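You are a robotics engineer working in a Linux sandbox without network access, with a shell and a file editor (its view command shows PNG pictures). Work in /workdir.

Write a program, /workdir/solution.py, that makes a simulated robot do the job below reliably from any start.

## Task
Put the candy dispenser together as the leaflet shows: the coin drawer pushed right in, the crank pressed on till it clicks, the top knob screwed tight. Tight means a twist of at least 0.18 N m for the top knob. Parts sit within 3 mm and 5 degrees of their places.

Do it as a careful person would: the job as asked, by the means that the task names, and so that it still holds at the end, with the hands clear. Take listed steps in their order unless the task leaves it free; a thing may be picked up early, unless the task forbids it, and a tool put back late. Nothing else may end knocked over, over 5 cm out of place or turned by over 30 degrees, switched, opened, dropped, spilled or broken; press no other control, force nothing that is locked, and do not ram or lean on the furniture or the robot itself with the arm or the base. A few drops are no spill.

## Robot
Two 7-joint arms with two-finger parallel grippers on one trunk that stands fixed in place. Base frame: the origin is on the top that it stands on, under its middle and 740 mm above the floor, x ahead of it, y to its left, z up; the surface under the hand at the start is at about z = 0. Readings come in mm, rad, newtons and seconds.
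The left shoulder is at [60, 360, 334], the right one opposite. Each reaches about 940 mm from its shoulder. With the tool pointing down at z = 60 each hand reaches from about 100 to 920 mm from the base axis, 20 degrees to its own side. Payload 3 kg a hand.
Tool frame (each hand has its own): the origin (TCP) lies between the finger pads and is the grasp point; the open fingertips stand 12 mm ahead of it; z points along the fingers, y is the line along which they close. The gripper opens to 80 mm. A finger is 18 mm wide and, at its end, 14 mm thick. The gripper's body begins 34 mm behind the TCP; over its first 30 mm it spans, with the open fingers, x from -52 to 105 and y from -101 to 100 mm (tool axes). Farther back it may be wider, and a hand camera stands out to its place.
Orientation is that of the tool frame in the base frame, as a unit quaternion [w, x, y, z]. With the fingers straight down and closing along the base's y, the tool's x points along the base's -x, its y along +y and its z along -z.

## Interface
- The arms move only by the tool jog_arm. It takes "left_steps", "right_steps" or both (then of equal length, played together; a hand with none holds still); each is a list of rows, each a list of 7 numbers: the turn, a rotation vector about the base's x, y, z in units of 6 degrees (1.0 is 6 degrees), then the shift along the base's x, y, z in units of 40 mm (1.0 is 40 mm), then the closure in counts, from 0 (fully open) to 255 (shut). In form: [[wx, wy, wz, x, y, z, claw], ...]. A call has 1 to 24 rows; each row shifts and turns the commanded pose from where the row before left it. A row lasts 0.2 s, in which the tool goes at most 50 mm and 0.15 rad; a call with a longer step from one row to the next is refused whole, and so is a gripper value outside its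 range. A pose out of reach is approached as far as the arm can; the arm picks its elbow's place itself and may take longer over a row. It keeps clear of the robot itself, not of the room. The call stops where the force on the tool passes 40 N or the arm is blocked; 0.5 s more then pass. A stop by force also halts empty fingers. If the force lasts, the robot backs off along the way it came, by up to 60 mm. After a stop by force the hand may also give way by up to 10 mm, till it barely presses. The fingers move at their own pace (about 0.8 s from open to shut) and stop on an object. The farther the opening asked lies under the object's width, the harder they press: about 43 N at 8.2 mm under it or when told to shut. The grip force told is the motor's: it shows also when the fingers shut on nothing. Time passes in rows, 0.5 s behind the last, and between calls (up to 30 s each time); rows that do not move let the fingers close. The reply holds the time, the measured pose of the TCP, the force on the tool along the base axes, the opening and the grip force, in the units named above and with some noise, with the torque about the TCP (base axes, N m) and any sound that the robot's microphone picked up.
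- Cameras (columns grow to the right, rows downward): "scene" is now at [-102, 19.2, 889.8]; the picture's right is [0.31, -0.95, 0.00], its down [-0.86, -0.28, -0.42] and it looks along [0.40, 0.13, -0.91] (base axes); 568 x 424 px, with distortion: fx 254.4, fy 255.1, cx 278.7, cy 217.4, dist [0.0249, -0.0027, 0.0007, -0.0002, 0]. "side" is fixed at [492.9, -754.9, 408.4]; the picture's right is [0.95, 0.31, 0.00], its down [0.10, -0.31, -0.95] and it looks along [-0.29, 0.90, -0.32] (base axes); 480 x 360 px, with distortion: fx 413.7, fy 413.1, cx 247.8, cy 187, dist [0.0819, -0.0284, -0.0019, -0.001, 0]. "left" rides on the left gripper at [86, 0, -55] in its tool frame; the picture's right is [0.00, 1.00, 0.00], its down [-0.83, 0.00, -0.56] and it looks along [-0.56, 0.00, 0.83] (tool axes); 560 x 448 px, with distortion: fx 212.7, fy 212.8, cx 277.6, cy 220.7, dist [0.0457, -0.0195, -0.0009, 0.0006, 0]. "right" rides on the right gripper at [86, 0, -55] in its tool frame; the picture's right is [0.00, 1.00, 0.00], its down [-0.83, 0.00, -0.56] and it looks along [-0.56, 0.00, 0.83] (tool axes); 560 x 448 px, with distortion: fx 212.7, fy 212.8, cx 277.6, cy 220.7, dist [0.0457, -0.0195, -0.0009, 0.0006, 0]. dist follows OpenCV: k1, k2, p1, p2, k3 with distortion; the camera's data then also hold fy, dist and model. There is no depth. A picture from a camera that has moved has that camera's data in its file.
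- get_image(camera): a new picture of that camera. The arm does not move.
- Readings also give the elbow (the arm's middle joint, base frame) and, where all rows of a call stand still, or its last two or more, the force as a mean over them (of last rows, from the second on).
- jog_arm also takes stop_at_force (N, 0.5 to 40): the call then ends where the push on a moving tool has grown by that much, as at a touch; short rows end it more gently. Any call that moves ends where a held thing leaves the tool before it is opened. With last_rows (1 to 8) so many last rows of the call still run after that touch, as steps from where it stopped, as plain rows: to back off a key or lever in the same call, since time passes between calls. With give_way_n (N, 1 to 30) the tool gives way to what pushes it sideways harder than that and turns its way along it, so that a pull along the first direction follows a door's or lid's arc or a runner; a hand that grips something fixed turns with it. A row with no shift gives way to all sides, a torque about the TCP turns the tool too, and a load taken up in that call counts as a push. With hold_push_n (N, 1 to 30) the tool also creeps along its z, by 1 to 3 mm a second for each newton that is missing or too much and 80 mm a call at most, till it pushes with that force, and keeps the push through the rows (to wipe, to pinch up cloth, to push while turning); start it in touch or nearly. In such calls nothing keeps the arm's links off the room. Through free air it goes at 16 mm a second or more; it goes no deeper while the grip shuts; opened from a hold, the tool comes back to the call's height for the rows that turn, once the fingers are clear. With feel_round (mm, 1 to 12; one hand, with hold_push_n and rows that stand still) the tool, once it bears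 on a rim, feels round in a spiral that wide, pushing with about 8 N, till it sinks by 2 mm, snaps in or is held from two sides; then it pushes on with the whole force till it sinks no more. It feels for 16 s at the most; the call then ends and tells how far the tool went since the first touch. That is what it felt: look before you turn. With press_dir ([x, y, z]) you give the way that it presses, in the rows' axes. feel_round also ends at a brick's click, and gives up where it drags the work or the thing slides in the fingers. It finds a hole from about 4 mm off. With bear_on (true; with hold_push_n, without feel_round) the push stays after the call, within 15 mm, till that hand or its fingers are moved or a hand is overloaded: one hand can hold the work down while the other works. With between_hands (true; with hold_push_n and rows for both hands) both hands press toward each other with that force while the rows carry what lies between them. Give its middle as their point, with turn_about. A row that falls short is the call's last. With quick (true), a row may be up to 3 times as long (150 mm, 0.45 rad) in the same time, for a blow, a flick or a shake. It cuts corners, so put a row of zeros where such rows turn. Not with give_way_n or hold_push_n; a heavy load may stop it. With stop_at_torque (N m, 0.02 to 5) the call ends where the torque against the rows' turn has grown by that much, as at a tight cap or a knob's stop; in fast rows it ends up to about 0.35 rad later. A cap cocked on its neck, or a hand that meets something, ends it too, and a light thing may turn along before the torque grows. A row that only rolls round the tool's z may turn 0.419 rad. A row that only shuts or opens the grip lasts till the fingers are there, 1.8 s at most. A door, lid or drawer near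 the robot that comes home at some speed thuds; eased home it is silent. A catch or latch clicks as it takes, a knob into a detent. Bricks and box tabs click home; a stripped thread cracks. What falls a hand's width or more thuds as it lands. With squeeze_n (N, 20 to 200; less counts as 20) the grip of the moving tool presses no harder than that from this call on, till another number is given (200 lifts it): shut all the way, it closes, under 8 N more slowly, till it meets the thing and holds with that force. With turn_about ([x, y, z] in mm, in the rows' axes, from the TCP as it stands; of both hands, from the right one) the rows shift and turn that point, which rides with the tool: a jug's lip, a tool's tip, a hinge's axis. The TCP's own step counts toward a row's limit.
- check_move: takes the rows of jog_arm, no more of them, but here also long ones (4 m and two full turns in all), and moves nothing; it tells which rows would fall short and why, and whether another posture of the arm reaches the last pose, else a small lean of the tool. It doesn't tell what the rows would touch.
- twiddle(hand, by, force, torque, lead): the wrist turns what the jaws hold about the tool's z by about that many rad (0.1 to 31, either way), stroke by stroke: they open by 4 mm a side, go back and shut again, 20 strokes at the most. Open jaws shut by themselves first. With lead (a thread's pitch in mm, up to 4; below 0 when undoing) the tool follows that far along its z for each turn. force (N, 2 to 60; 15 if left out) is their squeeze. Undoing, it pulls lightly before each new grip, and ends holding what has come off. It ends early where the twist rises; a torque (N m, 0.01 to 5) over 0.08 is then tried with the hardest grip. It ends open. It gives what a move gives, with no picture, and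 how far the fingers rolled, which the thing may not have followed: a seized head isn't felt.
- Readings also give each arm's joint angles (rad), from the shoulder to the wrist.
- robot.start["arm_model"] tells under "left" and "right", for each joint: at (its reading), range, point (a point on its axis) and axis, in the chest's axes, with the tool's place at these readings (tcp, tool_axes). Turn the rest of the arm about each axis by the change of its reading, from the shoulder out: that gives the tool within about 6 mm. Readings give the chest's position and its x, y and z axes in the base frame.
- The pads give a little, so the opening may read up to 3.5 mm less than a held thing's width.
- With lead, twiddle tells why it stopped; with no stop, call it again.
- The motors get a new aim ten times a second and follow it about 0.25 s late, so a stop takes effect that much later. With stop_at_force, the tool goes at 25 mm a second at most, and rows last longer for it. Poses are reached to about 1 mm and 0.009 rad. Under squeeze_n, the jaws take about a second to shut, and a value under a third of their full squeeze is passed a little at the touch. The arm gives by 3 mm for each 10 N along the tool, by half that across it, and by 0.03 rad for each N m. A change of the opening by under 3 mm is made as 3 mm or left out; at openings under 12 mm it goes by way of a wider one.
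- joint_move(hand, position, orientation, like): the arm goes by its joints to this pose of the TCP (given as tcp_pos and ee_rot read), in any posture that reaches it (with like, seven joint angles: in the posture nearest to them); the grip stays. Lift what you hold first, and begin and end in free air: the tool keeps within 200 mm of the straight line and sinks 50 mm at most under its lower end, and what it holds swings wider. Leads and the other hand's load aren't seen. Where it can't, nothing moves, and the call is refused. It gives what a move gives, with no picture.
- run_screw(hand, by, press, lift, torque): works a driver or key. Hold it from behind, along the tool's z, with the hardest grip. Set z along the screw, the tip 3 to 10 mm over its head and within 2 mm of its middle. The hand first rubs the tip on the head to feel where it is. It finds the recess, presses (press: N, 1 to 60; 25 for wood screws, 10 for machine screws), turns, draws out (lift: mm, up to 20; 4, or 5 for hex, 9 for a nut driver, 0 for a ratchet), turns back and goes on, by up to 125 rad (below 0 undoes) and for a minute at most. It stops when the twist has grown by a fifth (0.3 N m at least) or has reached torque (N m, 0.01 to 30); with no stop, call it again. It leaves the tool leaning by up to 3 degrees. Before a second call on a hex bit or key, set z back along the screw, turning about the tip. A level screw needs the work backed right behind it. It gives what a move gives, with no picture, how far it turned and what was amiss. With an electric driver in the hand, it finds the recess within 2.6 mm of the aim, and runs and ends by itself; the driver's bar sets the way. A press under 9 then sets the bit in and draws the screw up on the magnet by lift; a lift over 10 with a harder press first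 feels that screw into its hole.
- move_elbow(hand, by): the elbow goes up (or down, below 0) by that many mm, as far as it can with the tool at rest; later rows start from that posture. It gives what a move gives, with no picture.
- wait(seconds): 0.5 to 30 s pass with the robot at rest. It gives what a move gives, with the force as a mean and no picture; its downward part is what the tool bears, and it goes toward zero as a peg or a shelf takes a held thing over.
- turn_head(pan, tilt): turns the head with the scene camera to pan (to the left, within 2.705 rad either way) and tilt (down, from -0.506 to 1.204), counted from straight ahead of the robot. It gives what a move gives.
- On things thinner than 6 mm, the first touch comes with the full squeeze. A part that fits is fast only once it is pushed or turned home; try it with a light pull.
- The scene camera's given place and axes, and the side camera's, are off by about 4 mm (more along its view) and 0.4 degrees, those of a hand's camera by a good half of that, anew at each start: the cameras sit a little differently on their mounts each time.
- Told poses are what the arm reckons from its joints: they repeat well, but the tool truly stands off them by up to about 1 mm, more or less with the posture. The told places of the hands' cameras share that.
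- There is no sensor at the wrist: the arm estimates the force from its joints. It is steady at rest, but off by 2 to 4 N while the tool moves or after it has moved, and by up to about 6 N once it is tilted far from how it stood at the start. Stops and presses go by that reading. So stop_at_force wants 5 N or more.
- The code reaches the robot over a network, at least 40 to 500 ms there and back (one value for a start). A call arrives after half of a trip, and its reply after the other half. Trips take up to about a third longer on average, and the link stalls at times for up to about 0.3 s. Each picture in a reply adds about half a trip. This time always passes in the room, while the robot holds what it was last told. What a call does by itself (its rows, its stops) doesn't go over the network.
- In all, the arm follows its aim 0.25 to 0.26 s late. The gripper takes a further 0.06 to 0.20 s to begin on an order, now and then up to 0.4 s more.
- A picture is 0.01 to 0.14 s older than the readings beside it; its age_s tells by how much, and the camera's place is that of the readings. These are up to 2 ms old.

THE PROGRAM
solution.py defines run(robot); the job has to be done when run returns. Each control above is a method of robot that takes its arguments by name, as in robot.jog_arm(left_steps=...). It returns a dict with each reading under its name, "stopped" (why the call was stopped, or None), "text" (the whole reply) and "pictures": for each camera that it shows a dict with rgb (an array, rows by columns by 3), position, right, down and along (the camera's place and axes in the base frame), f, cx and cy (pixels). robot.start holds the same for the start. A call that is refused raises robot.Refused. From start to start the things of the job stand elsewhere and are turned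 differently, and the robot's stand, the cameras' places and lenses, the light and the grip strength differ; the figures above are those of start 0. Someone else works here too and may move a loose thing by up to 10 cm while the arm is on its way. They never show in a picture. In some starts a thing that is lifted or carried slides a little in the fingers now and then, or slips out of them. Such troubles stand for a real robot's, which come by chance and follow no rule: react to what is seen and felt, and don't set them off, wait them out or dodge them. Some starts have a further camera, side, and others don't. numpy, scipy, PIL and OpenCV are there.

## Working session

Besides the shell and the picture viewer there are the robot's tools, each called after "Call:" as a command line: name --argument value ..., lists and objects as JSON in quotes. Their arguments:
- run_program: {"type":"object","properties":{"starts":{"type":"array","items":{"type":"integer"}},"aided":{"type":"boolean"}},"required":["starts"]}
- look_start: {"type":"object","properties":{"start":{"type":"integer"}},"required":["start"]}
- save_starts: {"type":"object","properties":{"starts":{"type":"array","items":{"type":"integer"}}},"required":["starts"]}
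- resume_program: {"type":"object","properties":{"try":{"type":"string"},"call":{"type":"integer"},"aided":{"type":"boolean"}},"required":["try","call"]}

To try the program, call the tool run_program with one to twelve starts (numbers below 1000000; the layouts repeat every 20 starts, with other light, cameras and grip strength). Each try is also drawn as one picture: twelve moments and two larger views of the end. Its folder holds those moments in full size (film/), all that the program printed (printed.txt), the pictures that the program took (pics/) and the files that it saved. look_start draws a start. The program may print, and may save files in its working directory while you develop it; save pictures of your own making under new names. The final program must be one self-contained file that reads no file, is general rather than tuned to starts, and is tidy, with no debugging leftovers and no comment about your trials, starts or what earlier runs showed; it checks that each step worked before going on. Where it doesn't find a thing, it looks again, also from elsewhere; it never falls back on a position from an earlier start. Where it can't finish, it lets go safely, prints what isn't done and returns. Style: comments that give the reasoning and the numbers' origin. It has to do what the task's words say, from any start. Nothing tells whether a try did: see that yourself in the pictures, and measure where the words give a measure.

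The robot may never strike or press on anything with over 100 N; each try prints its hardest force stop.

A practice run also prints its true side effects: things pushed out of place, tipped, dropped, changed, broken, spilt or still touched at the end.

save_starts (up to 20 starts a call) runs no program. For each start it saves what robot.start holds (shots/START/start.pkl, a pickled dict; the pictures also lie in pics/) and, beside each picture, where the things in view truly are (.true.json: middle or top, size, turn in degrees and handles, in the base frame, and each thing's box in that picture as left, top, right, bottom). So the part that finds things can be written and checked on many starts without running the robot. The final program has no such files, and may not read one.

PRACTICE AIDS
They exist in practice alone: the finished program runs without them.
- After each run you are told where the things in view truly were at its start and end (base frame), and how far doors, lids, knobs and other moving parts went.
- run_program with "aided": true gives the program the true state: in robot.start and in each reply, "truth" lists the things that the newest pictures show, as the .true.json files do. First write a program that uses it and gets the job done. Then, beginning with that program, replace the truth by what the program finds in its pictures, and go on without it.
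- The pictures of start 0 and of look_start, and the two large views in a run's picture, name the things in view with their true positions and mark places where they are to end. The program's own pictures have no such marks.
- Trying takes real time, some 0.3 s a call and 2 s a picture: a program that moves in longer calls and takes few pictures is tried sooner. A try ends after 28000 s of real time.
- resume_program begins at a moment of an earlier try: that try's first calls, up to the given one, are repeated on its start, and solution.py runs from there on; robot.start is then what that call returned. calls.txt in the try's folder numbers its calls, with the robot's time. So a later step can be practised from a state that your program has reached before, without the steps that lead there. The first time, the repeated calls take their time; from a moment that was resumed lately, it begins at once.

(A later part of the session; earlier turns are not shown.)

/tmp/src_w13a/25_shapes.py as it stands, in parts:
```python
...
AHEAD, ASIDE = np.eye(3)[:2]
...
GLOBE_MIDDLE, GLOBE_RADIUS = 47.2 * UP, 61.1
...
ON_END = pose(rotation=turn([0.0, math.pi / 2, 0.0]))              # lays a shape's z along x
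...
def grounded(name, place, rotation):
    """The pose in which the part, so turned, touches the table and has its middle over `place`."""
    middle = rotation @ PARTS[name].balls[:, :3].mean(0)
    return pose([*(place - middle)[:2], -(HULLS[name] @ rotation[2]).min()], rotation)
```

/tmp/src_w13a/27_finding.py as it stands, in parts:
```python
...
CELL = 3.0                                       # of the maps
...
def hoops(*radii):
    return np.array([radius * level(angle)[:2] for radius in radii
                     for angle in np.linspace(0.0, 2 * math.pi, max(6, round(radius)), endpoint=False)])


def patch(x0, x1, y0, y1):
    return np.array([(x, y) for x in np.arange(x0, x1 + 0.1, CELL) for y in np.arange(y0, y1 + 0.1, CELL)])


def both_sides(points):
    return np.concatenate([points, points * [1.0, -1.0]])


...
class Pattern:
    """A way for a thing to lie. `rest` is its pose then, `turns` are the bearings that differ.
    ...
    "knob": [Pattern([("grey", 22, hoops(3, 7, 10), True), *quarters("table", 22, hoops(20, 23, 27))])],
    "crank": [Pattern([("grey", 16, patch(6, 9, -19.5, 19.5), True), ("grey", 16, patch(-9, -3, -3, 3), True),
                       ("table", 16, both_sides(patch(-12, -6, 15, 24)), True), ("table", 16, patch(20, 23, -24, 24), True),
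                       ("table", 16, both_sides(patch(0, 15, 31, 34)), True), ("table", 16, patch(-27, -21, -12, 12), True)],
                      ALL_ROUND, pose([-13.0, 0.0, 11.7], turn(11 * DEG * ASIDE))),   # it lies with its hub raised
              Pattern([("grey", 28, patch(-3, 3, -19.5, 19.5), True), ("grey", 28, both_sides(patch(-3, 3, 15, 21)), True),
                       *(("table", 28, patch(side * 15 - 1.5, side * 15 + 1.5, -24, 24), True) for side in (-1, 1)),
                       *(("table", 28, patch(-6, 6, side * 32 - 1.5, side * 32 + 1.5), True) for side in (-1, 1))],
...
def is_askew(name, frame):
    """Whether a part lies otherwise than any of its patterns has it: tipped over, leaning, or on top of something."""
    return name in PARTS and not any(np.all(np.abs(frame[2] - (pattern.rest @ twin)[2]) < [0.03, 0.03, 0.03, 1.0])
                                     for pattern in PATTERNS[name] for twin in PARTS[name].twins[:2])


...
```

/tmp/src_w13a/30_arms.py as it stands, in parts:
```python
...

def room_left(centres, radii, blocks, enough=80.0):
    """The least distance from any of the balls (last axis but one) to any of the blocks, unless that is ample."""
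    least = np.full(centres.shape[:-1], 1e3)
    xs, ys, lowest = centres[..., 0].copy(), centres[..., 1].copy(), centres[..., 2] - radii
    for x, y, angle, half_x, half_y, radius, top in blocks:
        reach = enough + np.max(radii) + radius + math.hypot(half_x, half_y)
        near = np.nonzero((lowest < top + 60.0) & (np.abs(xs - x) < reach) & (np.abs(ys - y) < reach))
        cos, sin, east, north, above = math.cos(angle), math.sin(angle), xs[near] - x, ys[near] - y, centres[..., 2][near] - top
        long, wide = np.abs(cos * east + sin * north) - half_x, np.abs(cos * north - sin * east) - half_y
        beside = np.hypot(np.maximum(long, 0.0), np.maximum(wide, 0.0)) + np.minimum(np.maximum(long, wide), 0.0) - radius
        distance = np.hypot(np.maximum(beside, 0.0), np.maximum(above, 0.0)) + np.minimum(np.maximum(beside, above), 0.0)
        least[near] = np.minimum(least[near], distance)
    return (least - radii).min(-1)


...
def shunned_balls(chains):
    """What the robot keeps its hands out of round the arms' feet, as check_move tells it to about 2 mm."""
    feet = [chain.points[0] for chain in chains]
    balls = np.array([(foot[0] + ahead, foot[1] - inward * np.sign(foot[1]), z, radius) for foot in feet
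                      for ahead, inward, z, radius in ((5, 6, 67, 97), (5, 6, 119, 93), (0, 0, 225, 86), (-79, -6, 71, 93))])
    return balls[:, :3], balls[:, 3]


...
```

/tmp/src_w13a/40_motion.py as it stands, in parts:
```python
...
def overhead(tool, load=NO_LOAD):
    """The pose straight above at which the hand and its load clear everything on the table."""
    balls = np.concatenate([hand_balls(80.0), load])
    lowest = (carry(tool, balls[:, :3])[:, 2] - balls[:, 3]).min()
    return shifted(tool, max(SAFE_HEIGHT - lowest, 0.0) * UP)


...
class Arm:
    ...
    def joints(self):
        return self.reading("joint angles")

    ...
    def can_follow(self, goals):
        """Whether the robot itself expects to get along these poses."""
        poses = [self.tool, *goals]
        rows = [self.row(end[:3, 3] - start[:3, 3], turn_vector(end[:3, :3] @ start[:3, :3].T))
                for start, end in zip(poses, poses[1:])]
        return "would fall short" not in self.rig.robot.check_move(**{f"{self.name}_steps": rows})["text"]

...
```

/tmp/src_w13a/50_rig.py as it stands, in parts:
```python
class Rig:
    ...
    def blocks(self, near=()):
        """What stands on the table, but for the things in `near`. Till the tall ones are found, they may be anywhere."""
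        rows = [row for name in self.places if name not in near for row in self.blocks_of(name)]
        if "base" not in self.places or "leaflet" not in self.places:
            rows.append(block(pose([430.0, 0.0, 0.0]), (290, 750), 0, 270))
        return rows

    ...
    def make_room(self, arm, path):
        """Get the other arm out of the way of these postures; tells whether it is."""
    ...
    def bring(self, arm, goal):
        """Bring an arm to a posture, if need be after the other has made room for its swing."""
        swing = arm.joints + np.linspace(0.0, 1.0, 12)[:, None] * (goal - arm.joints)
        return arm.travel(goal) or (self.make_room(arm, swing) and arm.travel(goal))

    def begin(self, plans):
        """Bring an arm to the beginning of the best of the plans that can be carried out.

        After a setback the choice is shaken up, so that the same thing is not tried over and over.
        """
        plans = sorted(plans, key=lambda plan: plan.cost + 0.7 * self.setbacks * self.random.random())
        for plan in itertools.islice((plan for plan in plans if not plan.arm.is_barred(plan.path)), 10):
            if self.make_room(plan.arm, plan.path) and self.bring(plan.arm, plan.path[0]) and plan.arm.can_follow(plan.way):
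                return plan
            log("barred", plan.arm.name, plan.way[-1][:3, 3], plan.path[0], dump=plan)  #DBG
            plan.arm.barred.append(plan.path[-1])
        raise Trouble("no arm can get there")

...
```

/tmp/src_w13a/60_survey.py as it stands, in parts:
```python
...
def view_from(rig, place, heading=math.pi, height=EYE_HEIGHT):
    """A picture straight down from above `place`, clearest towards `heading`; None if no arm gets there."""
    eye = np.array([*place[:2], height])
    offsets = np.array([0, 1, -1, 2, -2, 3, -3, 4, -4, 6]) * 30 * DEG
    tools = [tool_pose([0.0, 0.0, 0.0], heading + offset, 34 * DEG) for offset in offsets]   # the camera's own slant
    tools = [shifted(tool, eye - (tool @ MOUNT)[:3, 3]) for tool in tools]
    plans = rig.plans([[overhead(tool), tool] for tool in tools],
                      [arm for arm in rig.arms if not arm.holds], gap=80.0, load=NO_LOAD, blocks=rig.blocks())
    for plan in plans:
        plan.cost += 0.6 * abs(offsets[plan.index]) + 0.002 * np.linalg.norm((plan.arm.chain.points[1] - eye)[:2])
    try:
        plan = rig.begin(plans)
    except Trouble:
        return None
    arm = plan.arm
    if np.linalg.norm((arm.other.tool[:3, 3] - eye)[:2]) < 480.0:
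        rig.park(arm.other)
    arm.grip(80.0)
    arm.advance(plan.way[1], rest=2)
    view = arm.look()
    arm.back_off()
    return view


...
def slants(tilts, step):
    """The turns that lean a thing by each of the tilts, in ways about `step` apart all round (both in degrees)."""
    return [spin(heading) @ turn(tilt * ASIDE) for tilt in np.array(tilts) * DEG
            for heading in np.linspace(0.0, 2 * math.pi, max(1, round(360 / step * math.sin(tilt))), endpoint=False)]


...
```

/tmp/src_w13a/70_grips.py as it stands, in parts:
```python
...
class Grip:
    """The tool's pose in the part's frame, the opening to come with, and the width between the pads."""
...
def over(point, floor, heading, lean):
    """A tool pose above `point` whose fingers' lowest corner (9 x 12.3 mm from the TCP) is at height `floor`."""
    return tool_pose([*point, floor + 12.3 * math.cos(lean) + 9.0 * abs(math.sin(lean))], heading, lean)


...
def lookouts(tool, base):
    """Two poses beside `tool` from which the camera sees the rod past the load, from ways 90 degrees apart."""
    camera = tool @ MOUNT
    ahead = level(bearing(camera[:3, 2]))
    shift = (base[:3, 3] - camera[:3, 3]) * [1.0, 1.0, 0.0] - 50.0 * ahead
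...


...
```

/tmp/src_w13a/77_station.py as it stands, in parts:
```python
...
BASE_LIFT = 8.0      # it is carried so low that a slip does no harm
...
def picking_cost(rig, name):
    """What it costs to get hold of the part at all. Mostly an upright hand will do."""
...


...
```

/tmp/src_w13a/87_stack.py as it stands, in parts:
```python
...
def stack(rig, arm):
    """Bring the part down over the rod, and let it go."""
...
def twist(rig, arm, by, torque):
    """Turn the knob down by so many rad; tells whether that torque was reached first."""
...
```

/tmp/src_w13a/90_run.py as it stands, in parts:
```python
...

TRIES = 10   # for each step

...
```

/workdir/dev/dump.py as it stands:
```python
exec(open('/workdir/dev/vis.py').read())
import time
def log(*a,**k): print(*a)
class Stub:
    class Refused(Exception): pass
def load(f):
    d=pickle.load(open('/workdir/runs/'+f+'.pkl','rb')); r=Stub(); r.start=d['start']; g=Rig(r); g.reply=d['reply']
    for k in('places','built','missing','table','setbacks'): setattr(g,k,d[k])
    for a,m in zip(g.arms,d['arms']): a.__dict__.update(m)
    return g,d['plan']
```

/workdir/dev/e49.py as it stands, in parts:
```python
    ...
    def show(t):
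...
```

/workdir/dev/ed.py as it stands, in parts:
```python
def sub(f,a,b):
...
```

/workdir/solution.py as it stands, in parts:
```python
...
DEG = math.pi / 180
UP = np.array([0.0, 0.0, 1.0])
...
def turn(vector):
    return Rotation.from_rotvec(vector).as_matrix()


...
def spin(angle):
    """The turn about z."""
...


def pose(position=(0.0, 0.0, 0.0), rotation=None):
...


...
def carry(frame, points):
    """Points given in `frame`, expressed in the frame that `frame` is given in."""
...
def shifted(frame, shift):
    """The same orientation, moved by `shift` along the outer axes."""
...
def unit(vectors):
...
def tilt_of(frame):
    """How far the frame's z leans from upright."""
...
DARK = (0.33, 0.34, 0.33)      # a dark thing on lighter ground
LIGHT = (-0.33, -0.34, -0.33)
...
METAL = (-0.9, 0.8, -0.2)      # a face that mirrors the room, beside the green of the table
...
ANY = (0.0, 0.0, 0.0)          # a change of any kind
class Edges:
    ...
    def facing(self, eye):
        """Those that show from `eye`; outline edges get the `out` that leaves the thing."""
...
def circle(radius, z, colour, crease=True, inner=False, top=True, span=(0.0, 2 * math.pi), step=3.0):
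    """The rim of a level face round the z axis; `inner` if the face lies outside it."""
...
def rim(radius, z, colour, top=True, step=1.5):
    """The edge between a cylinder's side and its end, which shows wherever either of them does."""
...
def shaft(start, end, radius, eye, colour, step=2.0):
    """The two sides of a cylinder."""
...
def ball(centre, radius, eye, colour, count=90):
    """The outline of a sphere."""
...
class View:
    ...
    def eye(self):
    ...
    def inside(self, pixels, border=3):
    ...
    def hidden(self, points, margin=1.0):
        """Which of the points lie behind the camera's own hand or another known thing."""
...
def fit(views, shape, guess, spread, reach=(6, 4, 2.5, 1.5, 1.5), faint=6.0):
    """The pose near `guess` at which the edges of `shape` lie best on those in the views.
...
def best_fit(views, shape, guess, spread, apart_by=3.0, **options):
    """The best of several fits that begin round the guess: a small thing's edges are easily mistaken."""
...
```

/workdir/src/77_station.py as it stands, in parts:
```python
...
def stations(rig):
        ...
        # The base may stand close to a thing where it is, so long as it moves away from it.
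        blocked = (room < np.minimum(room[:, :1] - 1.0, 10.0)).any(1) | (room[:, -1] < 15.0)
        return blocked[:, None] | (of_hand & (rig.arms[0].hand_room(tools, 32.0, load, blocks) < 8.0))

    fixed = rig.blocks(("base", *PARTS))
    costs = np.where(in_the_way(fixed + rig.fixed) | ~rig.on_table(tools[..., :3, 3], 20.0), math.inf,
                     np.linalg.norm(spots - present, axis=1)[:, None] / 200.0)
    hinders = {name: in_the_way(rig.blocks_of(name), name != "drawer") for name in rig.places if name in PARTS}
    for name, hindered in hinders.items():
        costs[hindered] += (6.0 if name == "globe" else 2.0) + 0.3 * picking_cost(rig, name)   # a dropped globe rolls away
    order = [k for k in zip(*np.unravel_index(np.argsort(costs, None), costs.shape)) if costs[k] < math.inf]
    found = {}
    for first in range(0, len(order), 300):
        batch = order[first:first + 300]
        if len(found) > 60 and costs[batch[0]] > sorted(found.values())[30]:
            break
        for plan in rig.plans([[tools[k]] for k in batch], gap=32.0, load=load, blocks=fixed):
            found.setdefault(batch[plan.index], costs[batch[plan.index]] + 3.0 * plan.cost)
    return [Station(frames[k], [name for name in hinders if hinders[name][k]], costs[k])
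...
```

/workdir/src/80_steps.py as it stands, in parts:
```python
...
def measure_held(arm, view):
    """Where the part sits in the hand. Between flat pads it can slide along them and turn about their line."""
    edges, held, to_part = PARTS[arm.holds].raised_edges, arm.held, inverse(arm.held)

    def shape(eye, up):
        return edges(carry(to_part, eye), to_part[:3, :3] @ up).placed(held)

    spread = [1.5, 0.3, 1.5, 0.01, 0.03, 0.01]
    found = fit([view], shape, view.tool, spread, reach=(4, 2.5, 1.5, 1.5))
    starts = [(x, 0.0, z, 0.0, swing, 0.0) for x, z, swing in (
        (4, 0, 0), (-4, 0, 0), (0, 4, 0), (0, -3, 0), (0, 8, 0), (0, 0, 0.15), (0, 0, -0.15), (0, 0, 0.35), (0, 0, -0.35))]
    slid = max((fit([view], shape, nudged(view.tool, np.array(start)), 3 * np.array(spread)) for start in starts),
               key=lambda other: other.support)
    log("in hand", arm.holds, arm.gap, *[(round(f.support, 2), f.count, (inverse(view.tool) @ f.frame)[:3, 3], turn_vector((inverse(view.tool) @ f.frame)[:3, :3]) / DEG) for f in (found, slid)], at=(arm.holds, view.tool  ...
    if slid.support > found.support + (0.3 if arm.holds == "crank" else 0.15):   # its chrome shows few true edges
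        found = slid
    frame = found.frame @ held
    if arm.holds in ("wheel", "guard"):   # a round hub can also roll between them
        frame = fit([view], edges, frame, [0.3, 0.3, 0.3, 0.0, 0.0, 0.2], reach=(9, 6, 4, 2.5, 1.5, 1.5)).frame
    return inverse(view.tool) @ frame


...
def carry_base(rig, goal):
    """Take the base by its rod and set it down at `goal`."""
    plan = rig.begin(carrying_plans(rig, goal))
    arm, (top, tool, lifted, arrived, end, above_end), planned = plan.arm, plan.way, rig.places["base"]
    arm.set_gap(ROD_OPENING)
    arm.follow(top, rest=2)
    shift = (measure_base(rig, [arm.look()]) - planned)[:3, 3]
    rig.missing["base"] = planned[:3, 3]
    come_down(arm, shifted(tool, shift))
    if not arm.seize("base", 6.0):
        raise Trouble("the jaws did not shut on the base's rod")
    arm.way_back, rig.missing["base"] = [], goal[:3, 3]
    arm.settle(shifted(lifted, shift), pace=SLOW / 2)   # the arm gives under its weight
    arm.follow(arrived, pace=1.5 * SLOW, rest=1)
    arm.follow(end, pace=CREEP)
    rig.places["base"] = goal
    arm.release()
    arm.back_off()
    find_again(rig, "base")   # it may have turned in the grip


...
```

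```bash
cd /workdir && cat > final.sh <<'EOF'
#!/bin/bash
cd /workdir; cat src/*.py | grep -v '#DBG' > solution.py; python3 -c "import ast;ast.parse(open('solution.py').read())"
EOF
chmod +x final.sh && ./final.sh && wc -l solution.py && awk 'length>120{c++} END{print c" lines >120"}' solution.py && awk 'length>120{print FILENAME":"FNR":"length}' src/*.py | wc -l; python3 -m pyflakes solution.py 2>&1 | head; python3 - <<'EOF'
import ast,re,collections
src=open('/workdir/solution.py').read()
t=ast.parse(src)
names=collections.Counter(re.findall(r'[A-Za-z_][A-Za-z_0-9]*',src))
for n in ast.walk(t):
    if isinstance(n,(ast.FunctionDef,ast.ClassDef)) and names[n.name]<2: print('unused',n.name)
    if isinstance(n,ast.Name) and isinstance(n.ctx,ast.Store) and names[n.id]<2: print('unused var',n.id,n.lineno)
    if isinstance(n,ast.Attribute) and isinstance(n.ctx,ast.Store) and names[n.attr]<2: print('unused attr',n.attr,n.lineno)
# unused locals/args
for f in ast.walk(t):
    if isinstance(f,ast.FunctionDef):
        st=collections.Counter(); ld=collections.Counter()
        for n in ast.walk(f):
            if isinstance(n,ast.Name): (st if isinstance(n.ctx,ast.Store) else ld)[n.id]+=1
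        for a in f.args.args:
            if not ld[a.arg] and a.arg not in('self','up','eye'): print('arg',f.name,a.arg)
        for k in st:
            if not ld[k] and k!='_': print('local',f.name,k)
EOF
awk 'length>120{print FNR": "length}' solution.py | awk '{print $2}' | sort -n | uniq -c
```

```text
2757 solution.py
56 lines >120
64
python3.13: No module named pyflakes
unused run
unused __add__
unused var above_end 2371
local carry_base above_end
     11 121
      9 122
      6 123
      8 124
      7 125
      5 126
      1 127
      1 128
      1 130
      2 131
      3 132
      1 133
      1 134
```

```bash
cd /workdir; cat /tmp/cov.py; ls runs | tail -5
```

```text
exec(open('/workdir/dev/dump.py').read())
def log(*a,**k): pass
import sys
g,_=load('054_start141/d02')
keep={k:g.places[k] for k in('base','leaflet')}
rng=np.random.default_rng(0)
for wall in ('leaflet','base'):
  for name in ('crank','drawer','knob','wheel','gasket','ring','dome'):
    res=[]
    for i in range(8):
        F=keep[wall]
        if wall=='leaflet': p,n=carry(F,[rng.uniform(-180,180),-96.5,0]),F[:3,1]
        else:
            T=F@spins(4)[rng.integers(1,4)]; p,n=carry(T,[56,rng.uniform(-25,25),0]),-T[:3,0]
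        f=pose(p,spin(rng.uniform(0,6.28)))@PATTERNS[name][0].rest
        P=carry(f,HULLS[name]); f=shifted(f,-n*(((P-p)@n).max()+rng.uniform(0,3)))
        g.places=dict(keep); g.places[name]=f; r='-'
        for sb in (0,4,7):
            g.setbacks=sb
            if grasping_plans(g,name): r=str(sb); break
        res.append(r)
    print(wall,name,' '.join(res),flush=True)
055_start164
055_start165
055_start166
055_start167
056_start165
```

```bash
cd /workdir; for f in src/*.py; do grep -v '#DBG' $f | awk -v f=$f 'length>120{print f": "$0}'; done | cut -c5-
```

```text
25_shapes.py:                  circle(40.1, 121.8, LIGHT, inner=True).facing(eye), shaft(140 * UP, 265 * UP, 2.8, eye, ANY, step=5.0)])
25_shapes.py:             parts.append(line(13.0 * spoke + thickness * UP, 33.8 * spoke + thickness * UP, UP, side * np.cross(spoke, UP), colour))
25_shapes.py:     rims = [rim(13.2, 21.6, METAL if up[2] > 0.9 else ANY), rim(13.2, 11.1, ANY, top=False), rim(8.7, 0.0, ANY, top=False),
25_shapes.py:              crank=np.concatenate([corners(CRANK_BAR[0] + 0.7, CRANK_BAR[1] - 0.7), carry(ON_END, rim_points((9.0, 0.0)))]),
27_finding.py:     "leaflet": [Pattern([("white", 0, patch(-204, 204, -91, -82), True), ("table", 0, patch(-204, 204, -111, -102), True),
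27_finding.py:     "gasket": [Pattern([("black", 8, hoops(44.5), True), ("table", 8, hoops(15, 30), True), ("table", 8, hoops(58), True)])],
27_finding.py:                         ("table", 16, np.concatenate([both_sides(patch(-51, -9, 37, 40)), patch(-65, -62, -27, 27)]), True)],
27_finding.py:     "ring": [Pattern([("grey", 8, hoops(37.6), True), ("table", 8, hoops(8, 16, 25), True), ("table", 8, hoops(50), True)])],
27_finding.py:                        ("table", 16, both_sides(patch(-12, -6, 15, 24)), True), ("table", 16, patch(20, 23, -24, 24), True),
27_finding.py:                        ("table", 16, both_sides(patch(0, 15, 31, 34)), True), ("table", 16, patch(-27, -21, -12, 12), True)],
27_finding.py:               Pattern([("grey", 28, patch(-3, 3, -19.5, 19.5), True), ("grey", 28, both_sides(patch(-3, 3, 15, 21)), True),
27_finding.py: STACKED = Pattern([("red", 120, hoops(50, 53), True), ("table", 120, hoops(15, 30, 42), False), ("red", 120, hoops(70, 88), False)])
27_finding.py:         self.cells = np.stack(np.meshgrid(*(np.arange(low, high, CELL) for low, high in bounds.T), [0.0], indexing="ij"),
27_finding.py:             grounds = (view.eye + (self.cells + z * UP - view.eye) * view.eye[2] / (view.eye[2] - z) for view in self.views)
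27_finding.py:         green = cv2.morphologyEx((there > 0.6 * seen + 0.02).astype(np.uint8), cv2.MORPH_OPEN, np.ones((9, 9), np.uint8))
30_arms.py:             error = np.concatenate([(goals[..., :3, 3] - tools[:, :3, 3]) / lever, angle[:, None] * unit(sine + 1e-8)], 1)
30_arms.py:         cos, sin, east, north, above = math.cos(angle), math.sin(angle), xs[near] - x, ys[near] - y, centres[..., 2][near] - top
30_arms.py:         beside = np.hypot(np.maximum(long, 0.0), np.maximum(wide, 0.0)) + np.minimum(np.maximum(long, wide), 0.0) - radius
30_arms.py:         distance = np.hypot(np.maximum(beside, 0.0), np.maximum(above, 0.0)) + np.minimum(np.maximum(beside, above), 0.0)
30_arms.py:                       for ahead, inward, z, radius in ((5, 6, 67, 97), (5, 6, 119, 93), (0, 0, 225, 86), (-79, -6, 71, 93))])
40_motion.py:         count = math.ceil(max(np.linalg.norm(shift, axis=1).max() / 45.0, np.linalg.norm(swing, axis=1).max() / 0.3, 0.1))
40_motion.py:         paths = np.concatenate([start + share * (vias[:, None] - start), goal + share[::-1] * (vias[:, None] - goal)], 1)
40_motion.py:         within = (tools > np.minimum(ends.min(0), [150, -650, 330]) - 40) & (tools < np.maximum(ends.max(0), [700, 650, 750]) + 40)
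40_motion.py:         """Go straight in the joints. joint_move allows only so much of an arc, and finds some postures only from near by."""
50_rig.py:             return [block(frame, (210, 96.5 - 0.264 * low), 0, high, (0, 0.264 * low)) for low, high in zip(steps, steps[1:])]
50_rig.py:         """What stands on the table, but for the things in `near`. Till the tall ones are found, they may be anywhere."""
50_rig.py:             if self.make_room(plan.arm, plan.path) and self.bring(plan.arm, plan.path[0]) and plan.arm.can_follow(plan.way):
60_survey.py:         weight = np.maximum(unit(view.eye - points) @ side[:3, 0] - 0.1, 0.0) * view.inside(pixels) * ~view.hidden(points)
60_survey.py:     standing, lying = (best_fit(views, lambda eye, up: ball(np.zeros(3), GLOBE_RADIUS, eye, DARK), pose(middle + height * UP),
60_survey.py:                                 [8.0, 8.0, 0.7, 0.0, 0.0, 0.0], reach=(14, 9, 6, 4, 2.5, 1.5)) for height in (47.2, 59.0))
60_survey.py:     fits = [fit(views, fallen_globe_edges, lying.frame @ pose(rotation=axis), [0.0, 0.0, 0.0, 0.05, 0.05, 0.0], (4,), 5.0)
60_survey.py:     """The pose of any other part near the guess; None if it does not show. It lies as usual unless it clearly does not."""
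60_survey.py:         turns, span = {"drawer": (0.15, 360), "crank": (0.15, 360), "wheel": (0.15, 120), "guard": (0.15, 120)}.get(name, (0.0, 1))
60_survey.py:         fits = [fit(views, part.edges, grounded(name, middle, slant @ spin(angle * DEG)), [6.0, 6.0, 6.0, 0.15, 0.15, turns], (8, 4))
60_survey.py:     near = [other for other in {name, "globe"} & set(rig.places) if apart(rig.places[other], rig.places[name])[0] < 300.0]
70_grips.py:     grips = [Grip(over((radius, 0.0), floor, heading * DEG, lean * DEG), opening, width, abs(lean) / 12.0 * (name == "globe"))
70_grips.py:         grips += [Grip(over(-short * level(heading * DEG)[:2], max(floor, least), heading * DEG, lean * DEG), opening, width, 1.5)
70_grips.py:         tool = pose(carry(frame, point), np.column_stack([side * np.cross(axis, down), side * axis, down]) @ turn(lean * DEG * ASIDE))
70_grips.py:         holds = [((17.0, 0.0), 1.8, 0, 44.0, 15.0), ((-20.0, 0.0), 3.0, 0, 80.0, 58.0), ((-53.0, 0.0), 6.0, 90, 24.0, 3.0)]
70_grips.py:                 for k, (point, floor, heading, opening, width) in enumerate(holds) for side in (0, 180) for lean in leans
70_grips.py:     if name == "globe" and is_askew(name, frame):   # by its neck, which alone can stand it up, or by the 7 mm high wall of its foot
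70_grips.py:         by_foot = [Grip(pose(rotation=turn(math.pi * AHEAD)) @ over((38.3, 0.0), -6.0, side * 90 * DEG, lean * DEG), 26.0, 5.0,
75_plans.py:         offers = [(way, grip) for grip in group for twin in twins for way in pick_ways(name, frame @ twin, inverse(grip.tool))
75_plans.py:     ways = [[overhead(tool @ pose(-60.0 * UP)), tool @ pose(-60.0 * UP), tool] for tool in rod_tools(base, (-25, 0, 30))]
75_plans.py:     return work.arm.other.plans(ways, ROD_OPENING, NO_LOAD, rig.blocks(("base", "crank")), worker, rig.base_blocks(base))
75_plans.py:     picks = [plan for arm in rig.arms for plan in [plan for plan in picks.values() if plan.arm is arm][:12 if askew else 4]]
75_plans.py:                 onward = [6.0 + tilt_of(goal) + plan.cost for plan in pick_plans(rig, name, goal, round_grips(name, (42,)))]
75_plans.py:         if found and (tried > 4 or min(plan.cost for plan in found) < min(pick.cost for pick in picks) + 1.0 + 0.7 * tried):
77_station.py:         costs[hindered] += (6.0 if name == "globe" else 2.0) + 0.3 * picking_cost(rig, name)   # a dropped globe rolls away
77_station.py:         ways.append([overhead(tool), tool, shifted(tool, BASE_LIFT * UP), shifted(end, BASE_LIFT * UP), end, overhead(end)])
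80_steps.py:         (4, 0, 0), (-4, 0, 0), (0, 4, 0), (0, -3, 0), (0, 8, 0), (0, 0, 0.15), (0, 0, -0.15), (0, 0, 0.35), (0, 0, -0.35))]
85_front.py:     """Come down before the base's front to the third pose of the plan, with a look from the first and one from there."""
87_stack.py:     """Look at the base and the held part from both lookouts. Gives the base's frame, moved to where the rod's end is."""
87_stack.py:     rod = fit(clear, lambda eye, up: rod_edges(eye, up, bottom), base, [1.5, 1.5, 0.0, 0.0, 0.0, 0.0], (4, 2.5, 1.5, 1.5))
87_stack.py:     """Whether the part shows on its seat. The fit is good to 3 mm; where the part is absent, its support stays under 0.17."""
87_stack.py:     tight = any(twist(rig, arm, 12.0, 0.21) for _ in range(4)) and (twist(rig, arm, 1.0, 0.32) or twist(rig, arm, 1.0, 0.21))
```

```bash
cd /workdir && cat dev/ed.py dev/dump.py dev/mkres.py; cat dev/state.py | head -40
```

```text
def sub(f,a,b):
    f='/workdir/src/'+f; s=open(f).read(); assert s.count(a)==1,(f,a,s.count(a)); open(f,'w').write(s.replace(a,b))
exec(open('/workdir/dev/vis.py').read())
import time
def log(*a,**k): print(*a)
class Stub:
    class Refused(Exception): pass
def load(f):
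    d=pickle.load(open('/workdir/runs/'+f+'.pkl','rb')); r=Stub(); r.start=d['start']; g=Rig(r); g.reply=d['reply']
    for k in('places','built','missing','table','setbacks'): setattr(g,k,d[k])
    for a,m in zip(g.arms,d['arms']): a.__dict__.update(m)
    return g,d['plan']
# usage: mkres.py RUN VIEW [until] [pushed] [prep code]   -> writes dev/state.py
import sys,pickle,glob,numpy as np
run,view=sys.argv[1],int(sys.argv[2]); until=sys.argv[3] if len(sys.argv)>3 else None
pushed=len(sys.argv)>4 and sys.argv[4]=='1'; prep=sys.argv[5] if len(sys.argv)>5 else 'pass'
d=pickle.load(open('/workdir/runs/%s/v%03d.pkl'%(run,view),'rb')); mounts={}
for f in sorted(glob.glob('/workdir/runs/%s/v*.pkl'%run)):
    e=pickle.load(open(f,'rb'))
    n=e.get('arm') or ('right' if e['other'][0][0][1]>0 else 'left')
    mounts[n]=(np.linalg.inv(e['tool'])@e['camera']).tolist()
st=dict(table=d['table'].tolist(),places={k:v.tolist() for k,v in d['places'].items()},built=d['built'],mounts=mounts,held=None if d['held'] is None else d['held'].tolist(),holds=d['holds'])
open('/workdir/dev/state.py','w').write('\nSTATE=%r\nUNTIL=%r\nPUSHED=%r\ndef PREP(rig):\n    %s\n'%(st,until,pushed,prep))
print(d['built'],list(d['places']),d['holds'],list(mounts))

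STATE={'table': [[693.0, -378.0], [690.0, 429.0], [675.0, 705.0], [663.0, 726.0], [480.0, 747.0], [144.0, 747.0], [-57.0, 744.0], [-60.0, 741.0], [-60.0, -261.0], [132.0, -447.0], [474.0, -450.0], [654.0, -450.0], [693.0, -447.0]], 'places': {'base': [[0.7125158131831849, -0.701656052467236, 2.94374896683568e-10, 396.6179573444812], [0.701656052467236, 0.7125158131831847, 7.786675005481769e-10, 369.7336603150649], [-7.561035335103715e-10, -3.4826297939995955e-10, 0.9999999999999998, 0.0], [0.0, 0.0, 0.0, 1.0]], 'leaflet': [[-2.220446049250313e-16, 1.0, 0.0, 591.0], [-1.0, -2.220446049250313e-16, 0.0, -117.0], [0.0, 0.0, 1.0, 0.0], [0.0, 0.0, 0.0, 1.0]], 'dome': [[1.0, 0.0, 0.0, 366.0], [0.0, 1.0, 0.0, 621.0], [0.0, 0.0, 1.0, 0.0], [0.0, 0.0, 0.0, 1.0]], 'guard': [[-0.3746065934159121, -0.9271838545667874, 0.0, 72.0], [0.9271838545667874, -0.3746065934159121, 0.0, -183.0], [0.0, 0.0, 1.0, 0.0], [0.0, 0.0, 0.0, 1.0]], 'wheel': [[-0.10452846326765347, -0.9945218953682734, 0.0, 255.0], [0.9945218953682734, -0.10452846326765347, 0.0, 273.0], [0.0, 0.0, 1.0, 0.0], [0.0, 0.0, 0.0, 1.0]], 'gasket': [[1.0, 0.0, 0.0, 138.0], [0.0, 1.0, 0.0, 102.0], [0.0, 0.0, 1.0, 0.0], [0.0, 0.0, 0.0, 1.0]], 'ring': [[1.0, 0.0, 0.0, 258.0], [0.0, 1.0, 0.0, -48.0], [0.0, 0.0, 1.0, 0.0], [0.0, 0.0, 0.0, 1.0]], 'globe': [[1.0, 0.0, 0.0, 492.0], [0.0, 1.0, 0.0, 204.0], [0.0, 0.0, 1.0, 0.0], [0.0, 0.0, 0.0, 1.0]], 'knob': [[1.0, 0.0, 0.0, 414.0], [0.0, 1.0, 0.0, -132.0], [0.0, 0.0, 1.0, 0.0], [0.0, 0.0, 0.0, 1.0]]}, 'built': ['drawer'], 'mounts': {'right': [[0.0005766973771543536, -0.8284183313553981, -0.5601493244481004, 87.1702498862238], [0.9999995313173482, 0.000913363338459102, -0.0003212074668772319, -1.2890886642556154], [0.0007776793806800272, -0.5601488766763258, 0.8284184698243398, -55.0688045181123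], [0.0, 0.0, 0.0, 1.0]], 'left': [[4.876908888388825e-05, -0.825986815543656, -0.5637289314639794, 84.88642774869875], [0.9999998510824728, 0.0003467026683228989, -0.00042148019443144453, -0.3304763137821851], [0.0005435592036712933, -0.563728826959656, 0.8259867094481155, -56.51996985036732], [0.0, 0.0, 0.0, 1.0]]}, 'held': None, 'holds': None}
UNTIL='crank'
PUSHED=True
def PREP(rig):
    rig.places.pop('crank',None); rig.missing['crank']=np.array([616.,-25.,0.]); persist(rig, lambda rig: None if rig.setbacks else (_ for _ in ()).throw(Trouble('dropped')))
```

```bash
cd /workdir && cp -r src /tmp/src_w14a && cp solution.py /tmp/sol_before.py && cat > /tmp/wrap.py <<'EOF'
exec(open('/workdir/dev/ed.py').read())
def brk(f, before, after, indent):
    """Break a line between `before` and `after`."""
    sub(f, before+' '+after, before+'\n'+' '*indent+after)
f='25_shapes.py'
brk(f,'circle(40.1, 121.8, LIGHT, inner=True).facing(eye),','shaft(140',17)
brk(f,'33.8 * spoke + thickness * UP,','UP, side * np.cross',30)
sub(f,'''    rims = [rim(13.2, 21.6, METAL if up[2] > 0.9 else ANY), rim(13.2, 11.1, ANY, top=False), rim(8.7, 0.0, ANY, top=False),
            circle(3.3''','''    rims = [rim(13.2, 21.6, METAL if up[2] > 0.9 else ANY), rim(13.2, 11.1, ANY, top=False),
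            rim(8.7, 0.0, ANY, top=False), circle(3.3''')
brk(f,'CRANK_BAR[1] - 0.7),','carry(ON_END',35)
f='27_finding.py'
brk(f,'patch(-204, 204, -91, -82), True),','("table", 0',25)
brk(f,'("table", 8, hoops(15, 30), True),','("table", 8, hoops(58)',24)
brk(f,'both_sides(patch(-51, -9, 37, 40)),','patch(-65',54)
brk(f,'("table", 8, hoops(8, 16, 25), True),','("table", 8, hoops(50)',22)
sub(f,'''    "crank": [Pattern([("grey", 16, patch(6, 9, -19.5, 19.5), True), ("grey", 16, patch(-9, -3, -3, 3), True),
                       ("table", 16, both_sides(patch(-12, -6, 15, 24)), True), ("table", 16, patch(20, 23, -24, 24), True),
                       ("table", 16, both_sides(patch(0, 15, 31, 34)), True), ("table", 16, patch(-27, -21, -12, 12), True)],
''','''    "crank": [Pattern([("grey", 16, patch(6, 9, -19.5, 19.5), True), ("grey", 16, patch(-9, -3, -3, 3), True),
                       ("table", 16, both_sides(patch(-12, -6, 15, 24)), True),
                       ("table", 16, patch(20, 23, -24, 24), True),
                       ("table", 16, both_sides(patch(0, 15, 31, 34)), True),
                       ("table", 16, patch(-27, -21, -12, 12), True)],
''')
brk(f,'("grey", 28, patch(-3, 3, -19.5, 19.5), True),','("grey", 28, both',23)
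brk(f,'("table", 120, hoops(15, 30, 42), False),','("red", 120',19)
sub(f,'''        self.cells = np.stack(np.meshgrid(*(np.arange(low, high, CELL) for low, high in bounds.T), [0.0], indexing="ij"),
                              -1)[:, :, 0]
''','''        xs, ys = (np.arange(low, high, CELL) for low, high in bounds.T)
        self.cells = np.stack(np.meshgrid(xs, ys, [0.0], indexing="ij"), -1)[:, :, 0]
''')
brk(f,'* view.eye[2] / (view.eye[2] - z)','for view in self.views)',23)
sub(f,'''        green = cv2.morphologyEx((there > 0.6 * seen + 0.02).astype(np.uint8), cv2.MORPH_OPEN, np.ones((9, 9), np.uint8))
''','''        green = (there > 0.6 * seen + 0.02).astype(np.uint8)
        green = cv2.morphologyEx(green, cv2.MORPH_OPEN, np.ones((9, 9), np.uint8))
''')
f='30_arms.py'
brk(f,'(goals[..., :3, 3] - tools[:, :3, 3]) / lever,','angle[:, None]',36)
sub(f,'''        cos, sin, east, north, above = math.cos(angle), math.sin(angle), xs[near] - x, ys[near] - y, centres[..., 2][near] - top
        long, wide = np.abs(cos * east + sin * north) - half_x, np.abs(cos * north - sin * east) - half_y
        beside = np.hypot(np.maximum(long, 0.0), np.maximum(wide, 0.0)) + np.minimum(np.maximum(long, wide), 0.0) - radius
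        distance = np.hypot(np.maximum(beside, 0.0), np.maximum(above, 0.0)) + np.minimum(np.maximum(beside, above), 0.0)
        least[near] = np.minimum(least[near], distance)
''','''        cos, sin, east, north = math.cos(angle), math.sin(angle), xs[near] - x, ys[near] - y
        beside = past_corner(np.abs(cos * east + sin * north) - half_x, np.abs(cos * north - sin * east) - half_y)
        least[near] = np.minimum(least[near], past_corner(beside - radius, centres[..., 2][near] - top))
''')
sub(f,'''def room_left(centres''','''def past_corner(first, second):
    """The distance from a square corner, given those from its two faces; below 0 within it."""
    return np.hypot(np.maximum(first, 0.0), np.maximum(second, 0.0)) + np.minimum(np.maximum(first, second), 0.0)


def room_left(centres''')
sub(f,'''    balls = np.array([(foot[0] + ahead, foot[1] - inward * np.sign(foot[1]), z, radius) for foot in feet
                      for ahead, inward, z, radius in ((5, 6, 67, 97), (5, 6, 119, 93), (0, 0, 225, 86), (-79, -6, 71, 93))])
''','''    offsets = ((5, 6, 67, 97), (5, 6, 119, 93), (0, 0, 225, 86), (-79, -6, 71, 93))
    balls = np.array([(foot[0] + ahead, foot[1] - inward * np.sign(foot[1]), z, radius)
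                      for foot in feet for ahead, inward, z, radius in offsets])
''')
f='40_motion.py'
brk(f,'np.linalg.norm(shift, axis=1).max() / 45.0,','np.linalg.norm(swing',30)
brk(f,'start + share * (vias[:, None] - start),','goal + share',32)
sub(f,'''        within = (tools > np.minimum(ends.min(0), [150, -650, 330]) - 40) & (tools < np.maximum(ends.max(0), [700, 650, 750]) + 40)
''','''        within = ((tools > np.minimum(ends.min(0), [150, -650, 330]) - 40)
                  & (tools < np.maximum(ends.max(0), [700, 650, 750]) + 40))   # the hand stays over the table
''')
sub(f,'''"""Go straight in the joints. joint_move allows only so much of an arc, and finds some postures only from near by."""''',
 '''"""Go straight in the joints.

        joint_move allows only so much of an arc, and finds some postures only from near by.
        """''')
f='50_rig.py'
brk(f,'(0, 0.264 * low))','for low, high',20)
sub(f,'What stands on the table, but for the things in `near`. Till the tall ones are found, they may be anywhere.','What stands on the table, but for the things in `near`. Tall things not yet found may be anywhere.')
sub(f,'''            if self.make_room(plan.arm, plan.path) and self.bring(plan.arm, plan.path[0]) and plan.arm.can_follow(plan.way):
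''','''            arm = plan.arm
            if self.make_room(arm, plan.path) and self.bring(arm, plan.path[0]) and arm.can_follow(plan.way):
''')
sub(f,'plan.arm.barred.append','arm.barred.append')
f='60_survey.py'
sub(f,'''        weight = np.maximum(unit(view.eye - points) @ side[:3, 0] - 0.1, 0.0) * view.inside(pixels) * ~view.hidden(points)
''','''        facing = np.maximum(unit(view.eye - points) @ side[:3, 0] - 0.1, 0.0)
        weight = facing * view.inside(pixels) * ~view.hidden(points)
''')
sub(f,'''    standing, lying = (best_fit(views, lambda eye, up: ball(np.zeros(3), GLOBE_RADIUS, eye, DARK), pose(middle + height * UP),
                                [8.0, 8.0, 0.7, 0.0, 0.0, 0.0], reach=(14, 9, 6, 4, 2.5, 1.5)) for height in (47.2, 59.0))
''','''    standing, lying = (best_fit(views, lambda eye, up: ball(np.zeros(3), GLOBE_RADIUS, eye, DARK),
                                pose(middle + height * UP), [8.0, 8.0, 0.7, 0.0, 0.0, 0.0],
                                reach=(14, 9, 6, 4, 2.5, 1.5)) for height in (47.2, 59.0))
''')
sub(f,'''[0.0, 0.0, 0.0, 0.05, 0.05, 0.0], (4,), 5.0)
            for axis''','''[0.0, 0.0, 0.0, 0.05, 0.05, 0.0],
                (4,), 5.0) for axis''')
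sub(f,'''"""The pose of any other part near the guess; None if it does not show. It lies as usual unless it clearly does not."""''','''"""The pose of any other part near the guess; None if it does not show. In doubt, it lies as usual."""''')
sub(f,'''        turns, span = {"drawer": (0.15, 360), "crank": (0.15, 360), "wheel": (0.15, 120), "guard": (0.15, 120)}.get(name, (0.0, 1))
        fits = [fit(views, part.edges, grounded(name, middle, slant @ spin(angle * DEG)), [6.0, 6.0, 6.0, 0.15, 0.15, turns], (8, 4))
                for slant in slants(range(0, 91 if name == "crank" else 73, 18), 18) for angle in range(0, span, 20)]
''','''        span = dict(drawer=360, crank=360, wheel=120, guard=120).get(name, 1)   # after which it looks the same
        turns = 0.15 if span > 1 else 0.0
        starts = [grounded(name, middle, slant @ spin(angle * DEG))
                  for slant in slants(range(0, 91 if name == "crank" else 73, 18), 18) for angle in range(0, span, 20)]
        fits = [fit(views, part.edges, start, [6.0, 6.0, 6.0, 0.15, 0.15, turns], (8, 4)) for start in starts]
''')
brk(f,'{name, "globe"} & set(rig.places)','if apart',12)
f='70_grips.py'
sub(f,'''opening, width, abs(lean) / 12.0 * (name == "globe"))
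             for heading''','''opening, width,
                  abs(lean) / 12.0 * (name == "globe")) for heading''')
brk(f,'heading * DEG, lean * DEG),','opening, width, 1.5)',23)
sub(f,'''        tool = pose(carry(frame, point), np.column_stack([side * np.cross(axis, down), side * axis, down]) @ turn(lean * DEG * ASIDE))
''','''        upright = np.column_stack([side * np.cross(axis, down), side * axis, down])
        tool = pose(carry(frame, point), upright @ turn(lean * DEG * ASIDE))
''')
brk(f,'((-20.0, 0.0), 3.0, 0, 80.0, 58.0),','((-53.0',17)
sub(f,'''enumerate(holds) for side in (0, 180) for lean in leans
                if k > 0''','''enumerate(holds)
                for side in (0, 180) for lean in leans if k > 0''')
sub(f,'''    if name == "globe" and is_askew(name, frame):   # by its neck, which alone can stand it up, or by the 7 mm high wall of its foot
        by_foot = [Grip(pose(rotation=turn(math.pi * AHEAD)) @ over((38.3, 0.0), -6.0, side * 90 * DEG, lean * DEG), 26.0, 5.0,
                        6.0 + abs(lean) / 40.0)''','''    if name == "globe" and is_askew(name, frame):
        # By its neck, which alone can stand it up, or by the 7 mm high wall of its foot.
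        by_foot = [Grip(pose(rotation=turn(math.pi * AHEAD)) @ over((38.3, 0.0), -6.0, side * 90 * DEG, lean * DEG),
                        26.0, 5.0, 6.0 + abs(lean) / 40.0)''')
f='75_plans.py'
brk(f,'for grip in group for twin in twins','for way in pick_ways',18)
brk(f,'tool @ pose(-60.0 * UP), tool]','for tool in',12)
brk(f,'rig.blocks(("base", "crank")), worker,','rig.base_blocks',32)
brk(f,'picks = [plan for arm in rig.arms','for plan in [plan',13)
brk(f,'6.0 + tilt_of(goal) + plan.cost','for plan in pick_plans',26)
sub(f,'''        if found and (tried > 4 or min(plan.cost for plan in found) < min(pick.cost for pick in picks) + 1.0 + 0.7 * tried):
''','''        enough = min(pick.cost for pick in picks) + 1.0 + 0.7 * tried
        if found and (tried > 4 or min(plan.cost for plan in found) < enough):
''')
f='77_station.py'
sub(f,'''    for name, hindered in hinders.items():
        costs[hindered] += (6.0 if name == "globe" else 2.0) + 0.3 * picking_cost(rig, name)   # a dropped globe rolls away
''','''    for name, hindered in hinders.items():   # the globe is best left alone: it is brittle, and rolls
        costs[hindered] += (6.0 if name == "globe" else 2.0) + 0.3 * picking_cost(rig, name)
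''')
sub(f,'it is brittle, and rolls','it is bulky, and rolls')
brk(f,'shifted(end, BASE_LIFT * UP),','end, overhead(end)',21)
f='80_steps.py'
sub(f,'''    starts = [(x, 0.0, z, 0.0, swing, 0.0) for x, z, swing in (
        (4, 0, 0), (-4, 0, 0), (0, 4, 0), (0, -3, 0), (0, 8, 0), (0, 0, 0.15), (0, 0, -0.15), (0, 0, 0.35), (0, 0, -0.35))]
''','''    starts = [(x, 0.0, z, 0.0, 0.0, 0.0) for x, z in ((4, 0), (-4, 0), (0, 4), (0, -3), (0, 8))]
    starts += [(0.0, 0.0, 0.0, 0.0, swing, 0.0) for swing in (0.15, -0.15, 0.35, -0.35)]
''')
sub(f,'(top, tool, lifted, arrived, end, above_end)','(top, tool, lifted, arrived, end, _)')
f='85_front.py'
sub(f,"Come down before the base's front to the third pose of the plan, with a look from the first and one from there.","Come down before the base's front to the plan's third pose, with a look from the first and one from there.")
f='87_stack.py'
sub(f,"Look at the base and the held part from both lookouts. Gives the base's frame, moved to where the rod's end is.","Look at the base and the held part from both lookouts. Gives the base's frame, moved under the rod's end.")
brk(f,'[1.5, 1.5, 0.0, 0.0, 0.0, 0.0],','(4, 2.5',14)
sub(f,'''"""Whether the part shows on its seat. The fit is good to 3 mm; where the part is absent, its support stays under 0.17."""''','''"""Whether the part shows on its seat.

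    The fit is good to 3 mm; where the part is absent, its support stays under 0.17.
    """''')
sub(f,'''    tight = any(twist(rig, arm, 12.0, 0.21) for _ in range(4)) and (twist(rig, arm, 1.0, 0.32) or twist(rig, arm, 1.0, 0.21))
''','''    tight = (any(twist(rig, arm, 12.0, 0.21) for _ in range(4))
             and (twist(rig, arm, 1.0, 0.32) or twist(rig, arm, 1.0, 0.21)))
''')
EOF
python3 /tmp/wrap.py && ./final.sh && awk 'length>120{print FNR": "$0}' solution.py; python3 - <<'EOF'
import ast
def fs(p):
    t=ast.parse(open(p).read()); d={}
    for n in ast.walk(t):
        if isinstance(n,(ast.FunctionDef,ast.ClassDef)) and ast.get_docstring(n): n.body=n.body[1:] or [ast.Pass()]
    for n in t.body:
        if isinstance(n,ast.ClassDef):
            for m in n.body: d[n.name+'.'+getattr(m,'name',ast.unparse(m)[:20])]=ast.dump(m)
        else: d[getattr(n,'name',ast.unparse(n)[:20])]=ast.dump(n)
    return d
a,b=fs('/tmp/sol_before.py'),fs('/workdir/solution.py')
print([k for k in b if a.get(k)!=b[k]])
EOF
```

```text
['Maps.__init__', 'Maps.table', 'past_corner', 'room_left', 'shunned_balls', 'Rig.begin', 'redness', 'fit_fallen', 'pinches', 'fetch_plans', 'measure_held', 'carry_base']
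```

```bash
cd /workdir && sed -i 's/^TRIES = 10 /TRIES = 12 /' src/90_run.py && ./final.sh && grep -n 'log(\|#DBG\|pickle\|open(' solution.py; python3 -c "
import importlib.util as u
s=u.spec_from_file_location('s','/workdir/solution.py'); m=u.module_from_spec(s); s.loader.exec_module(m); print('ok', m.TRIES)"; rm -rf __pycache__; cp solution.py /tmp/final_a.py
```

```text
741:    logs = np.log(view.smooth + 4.0)
ok 12
```

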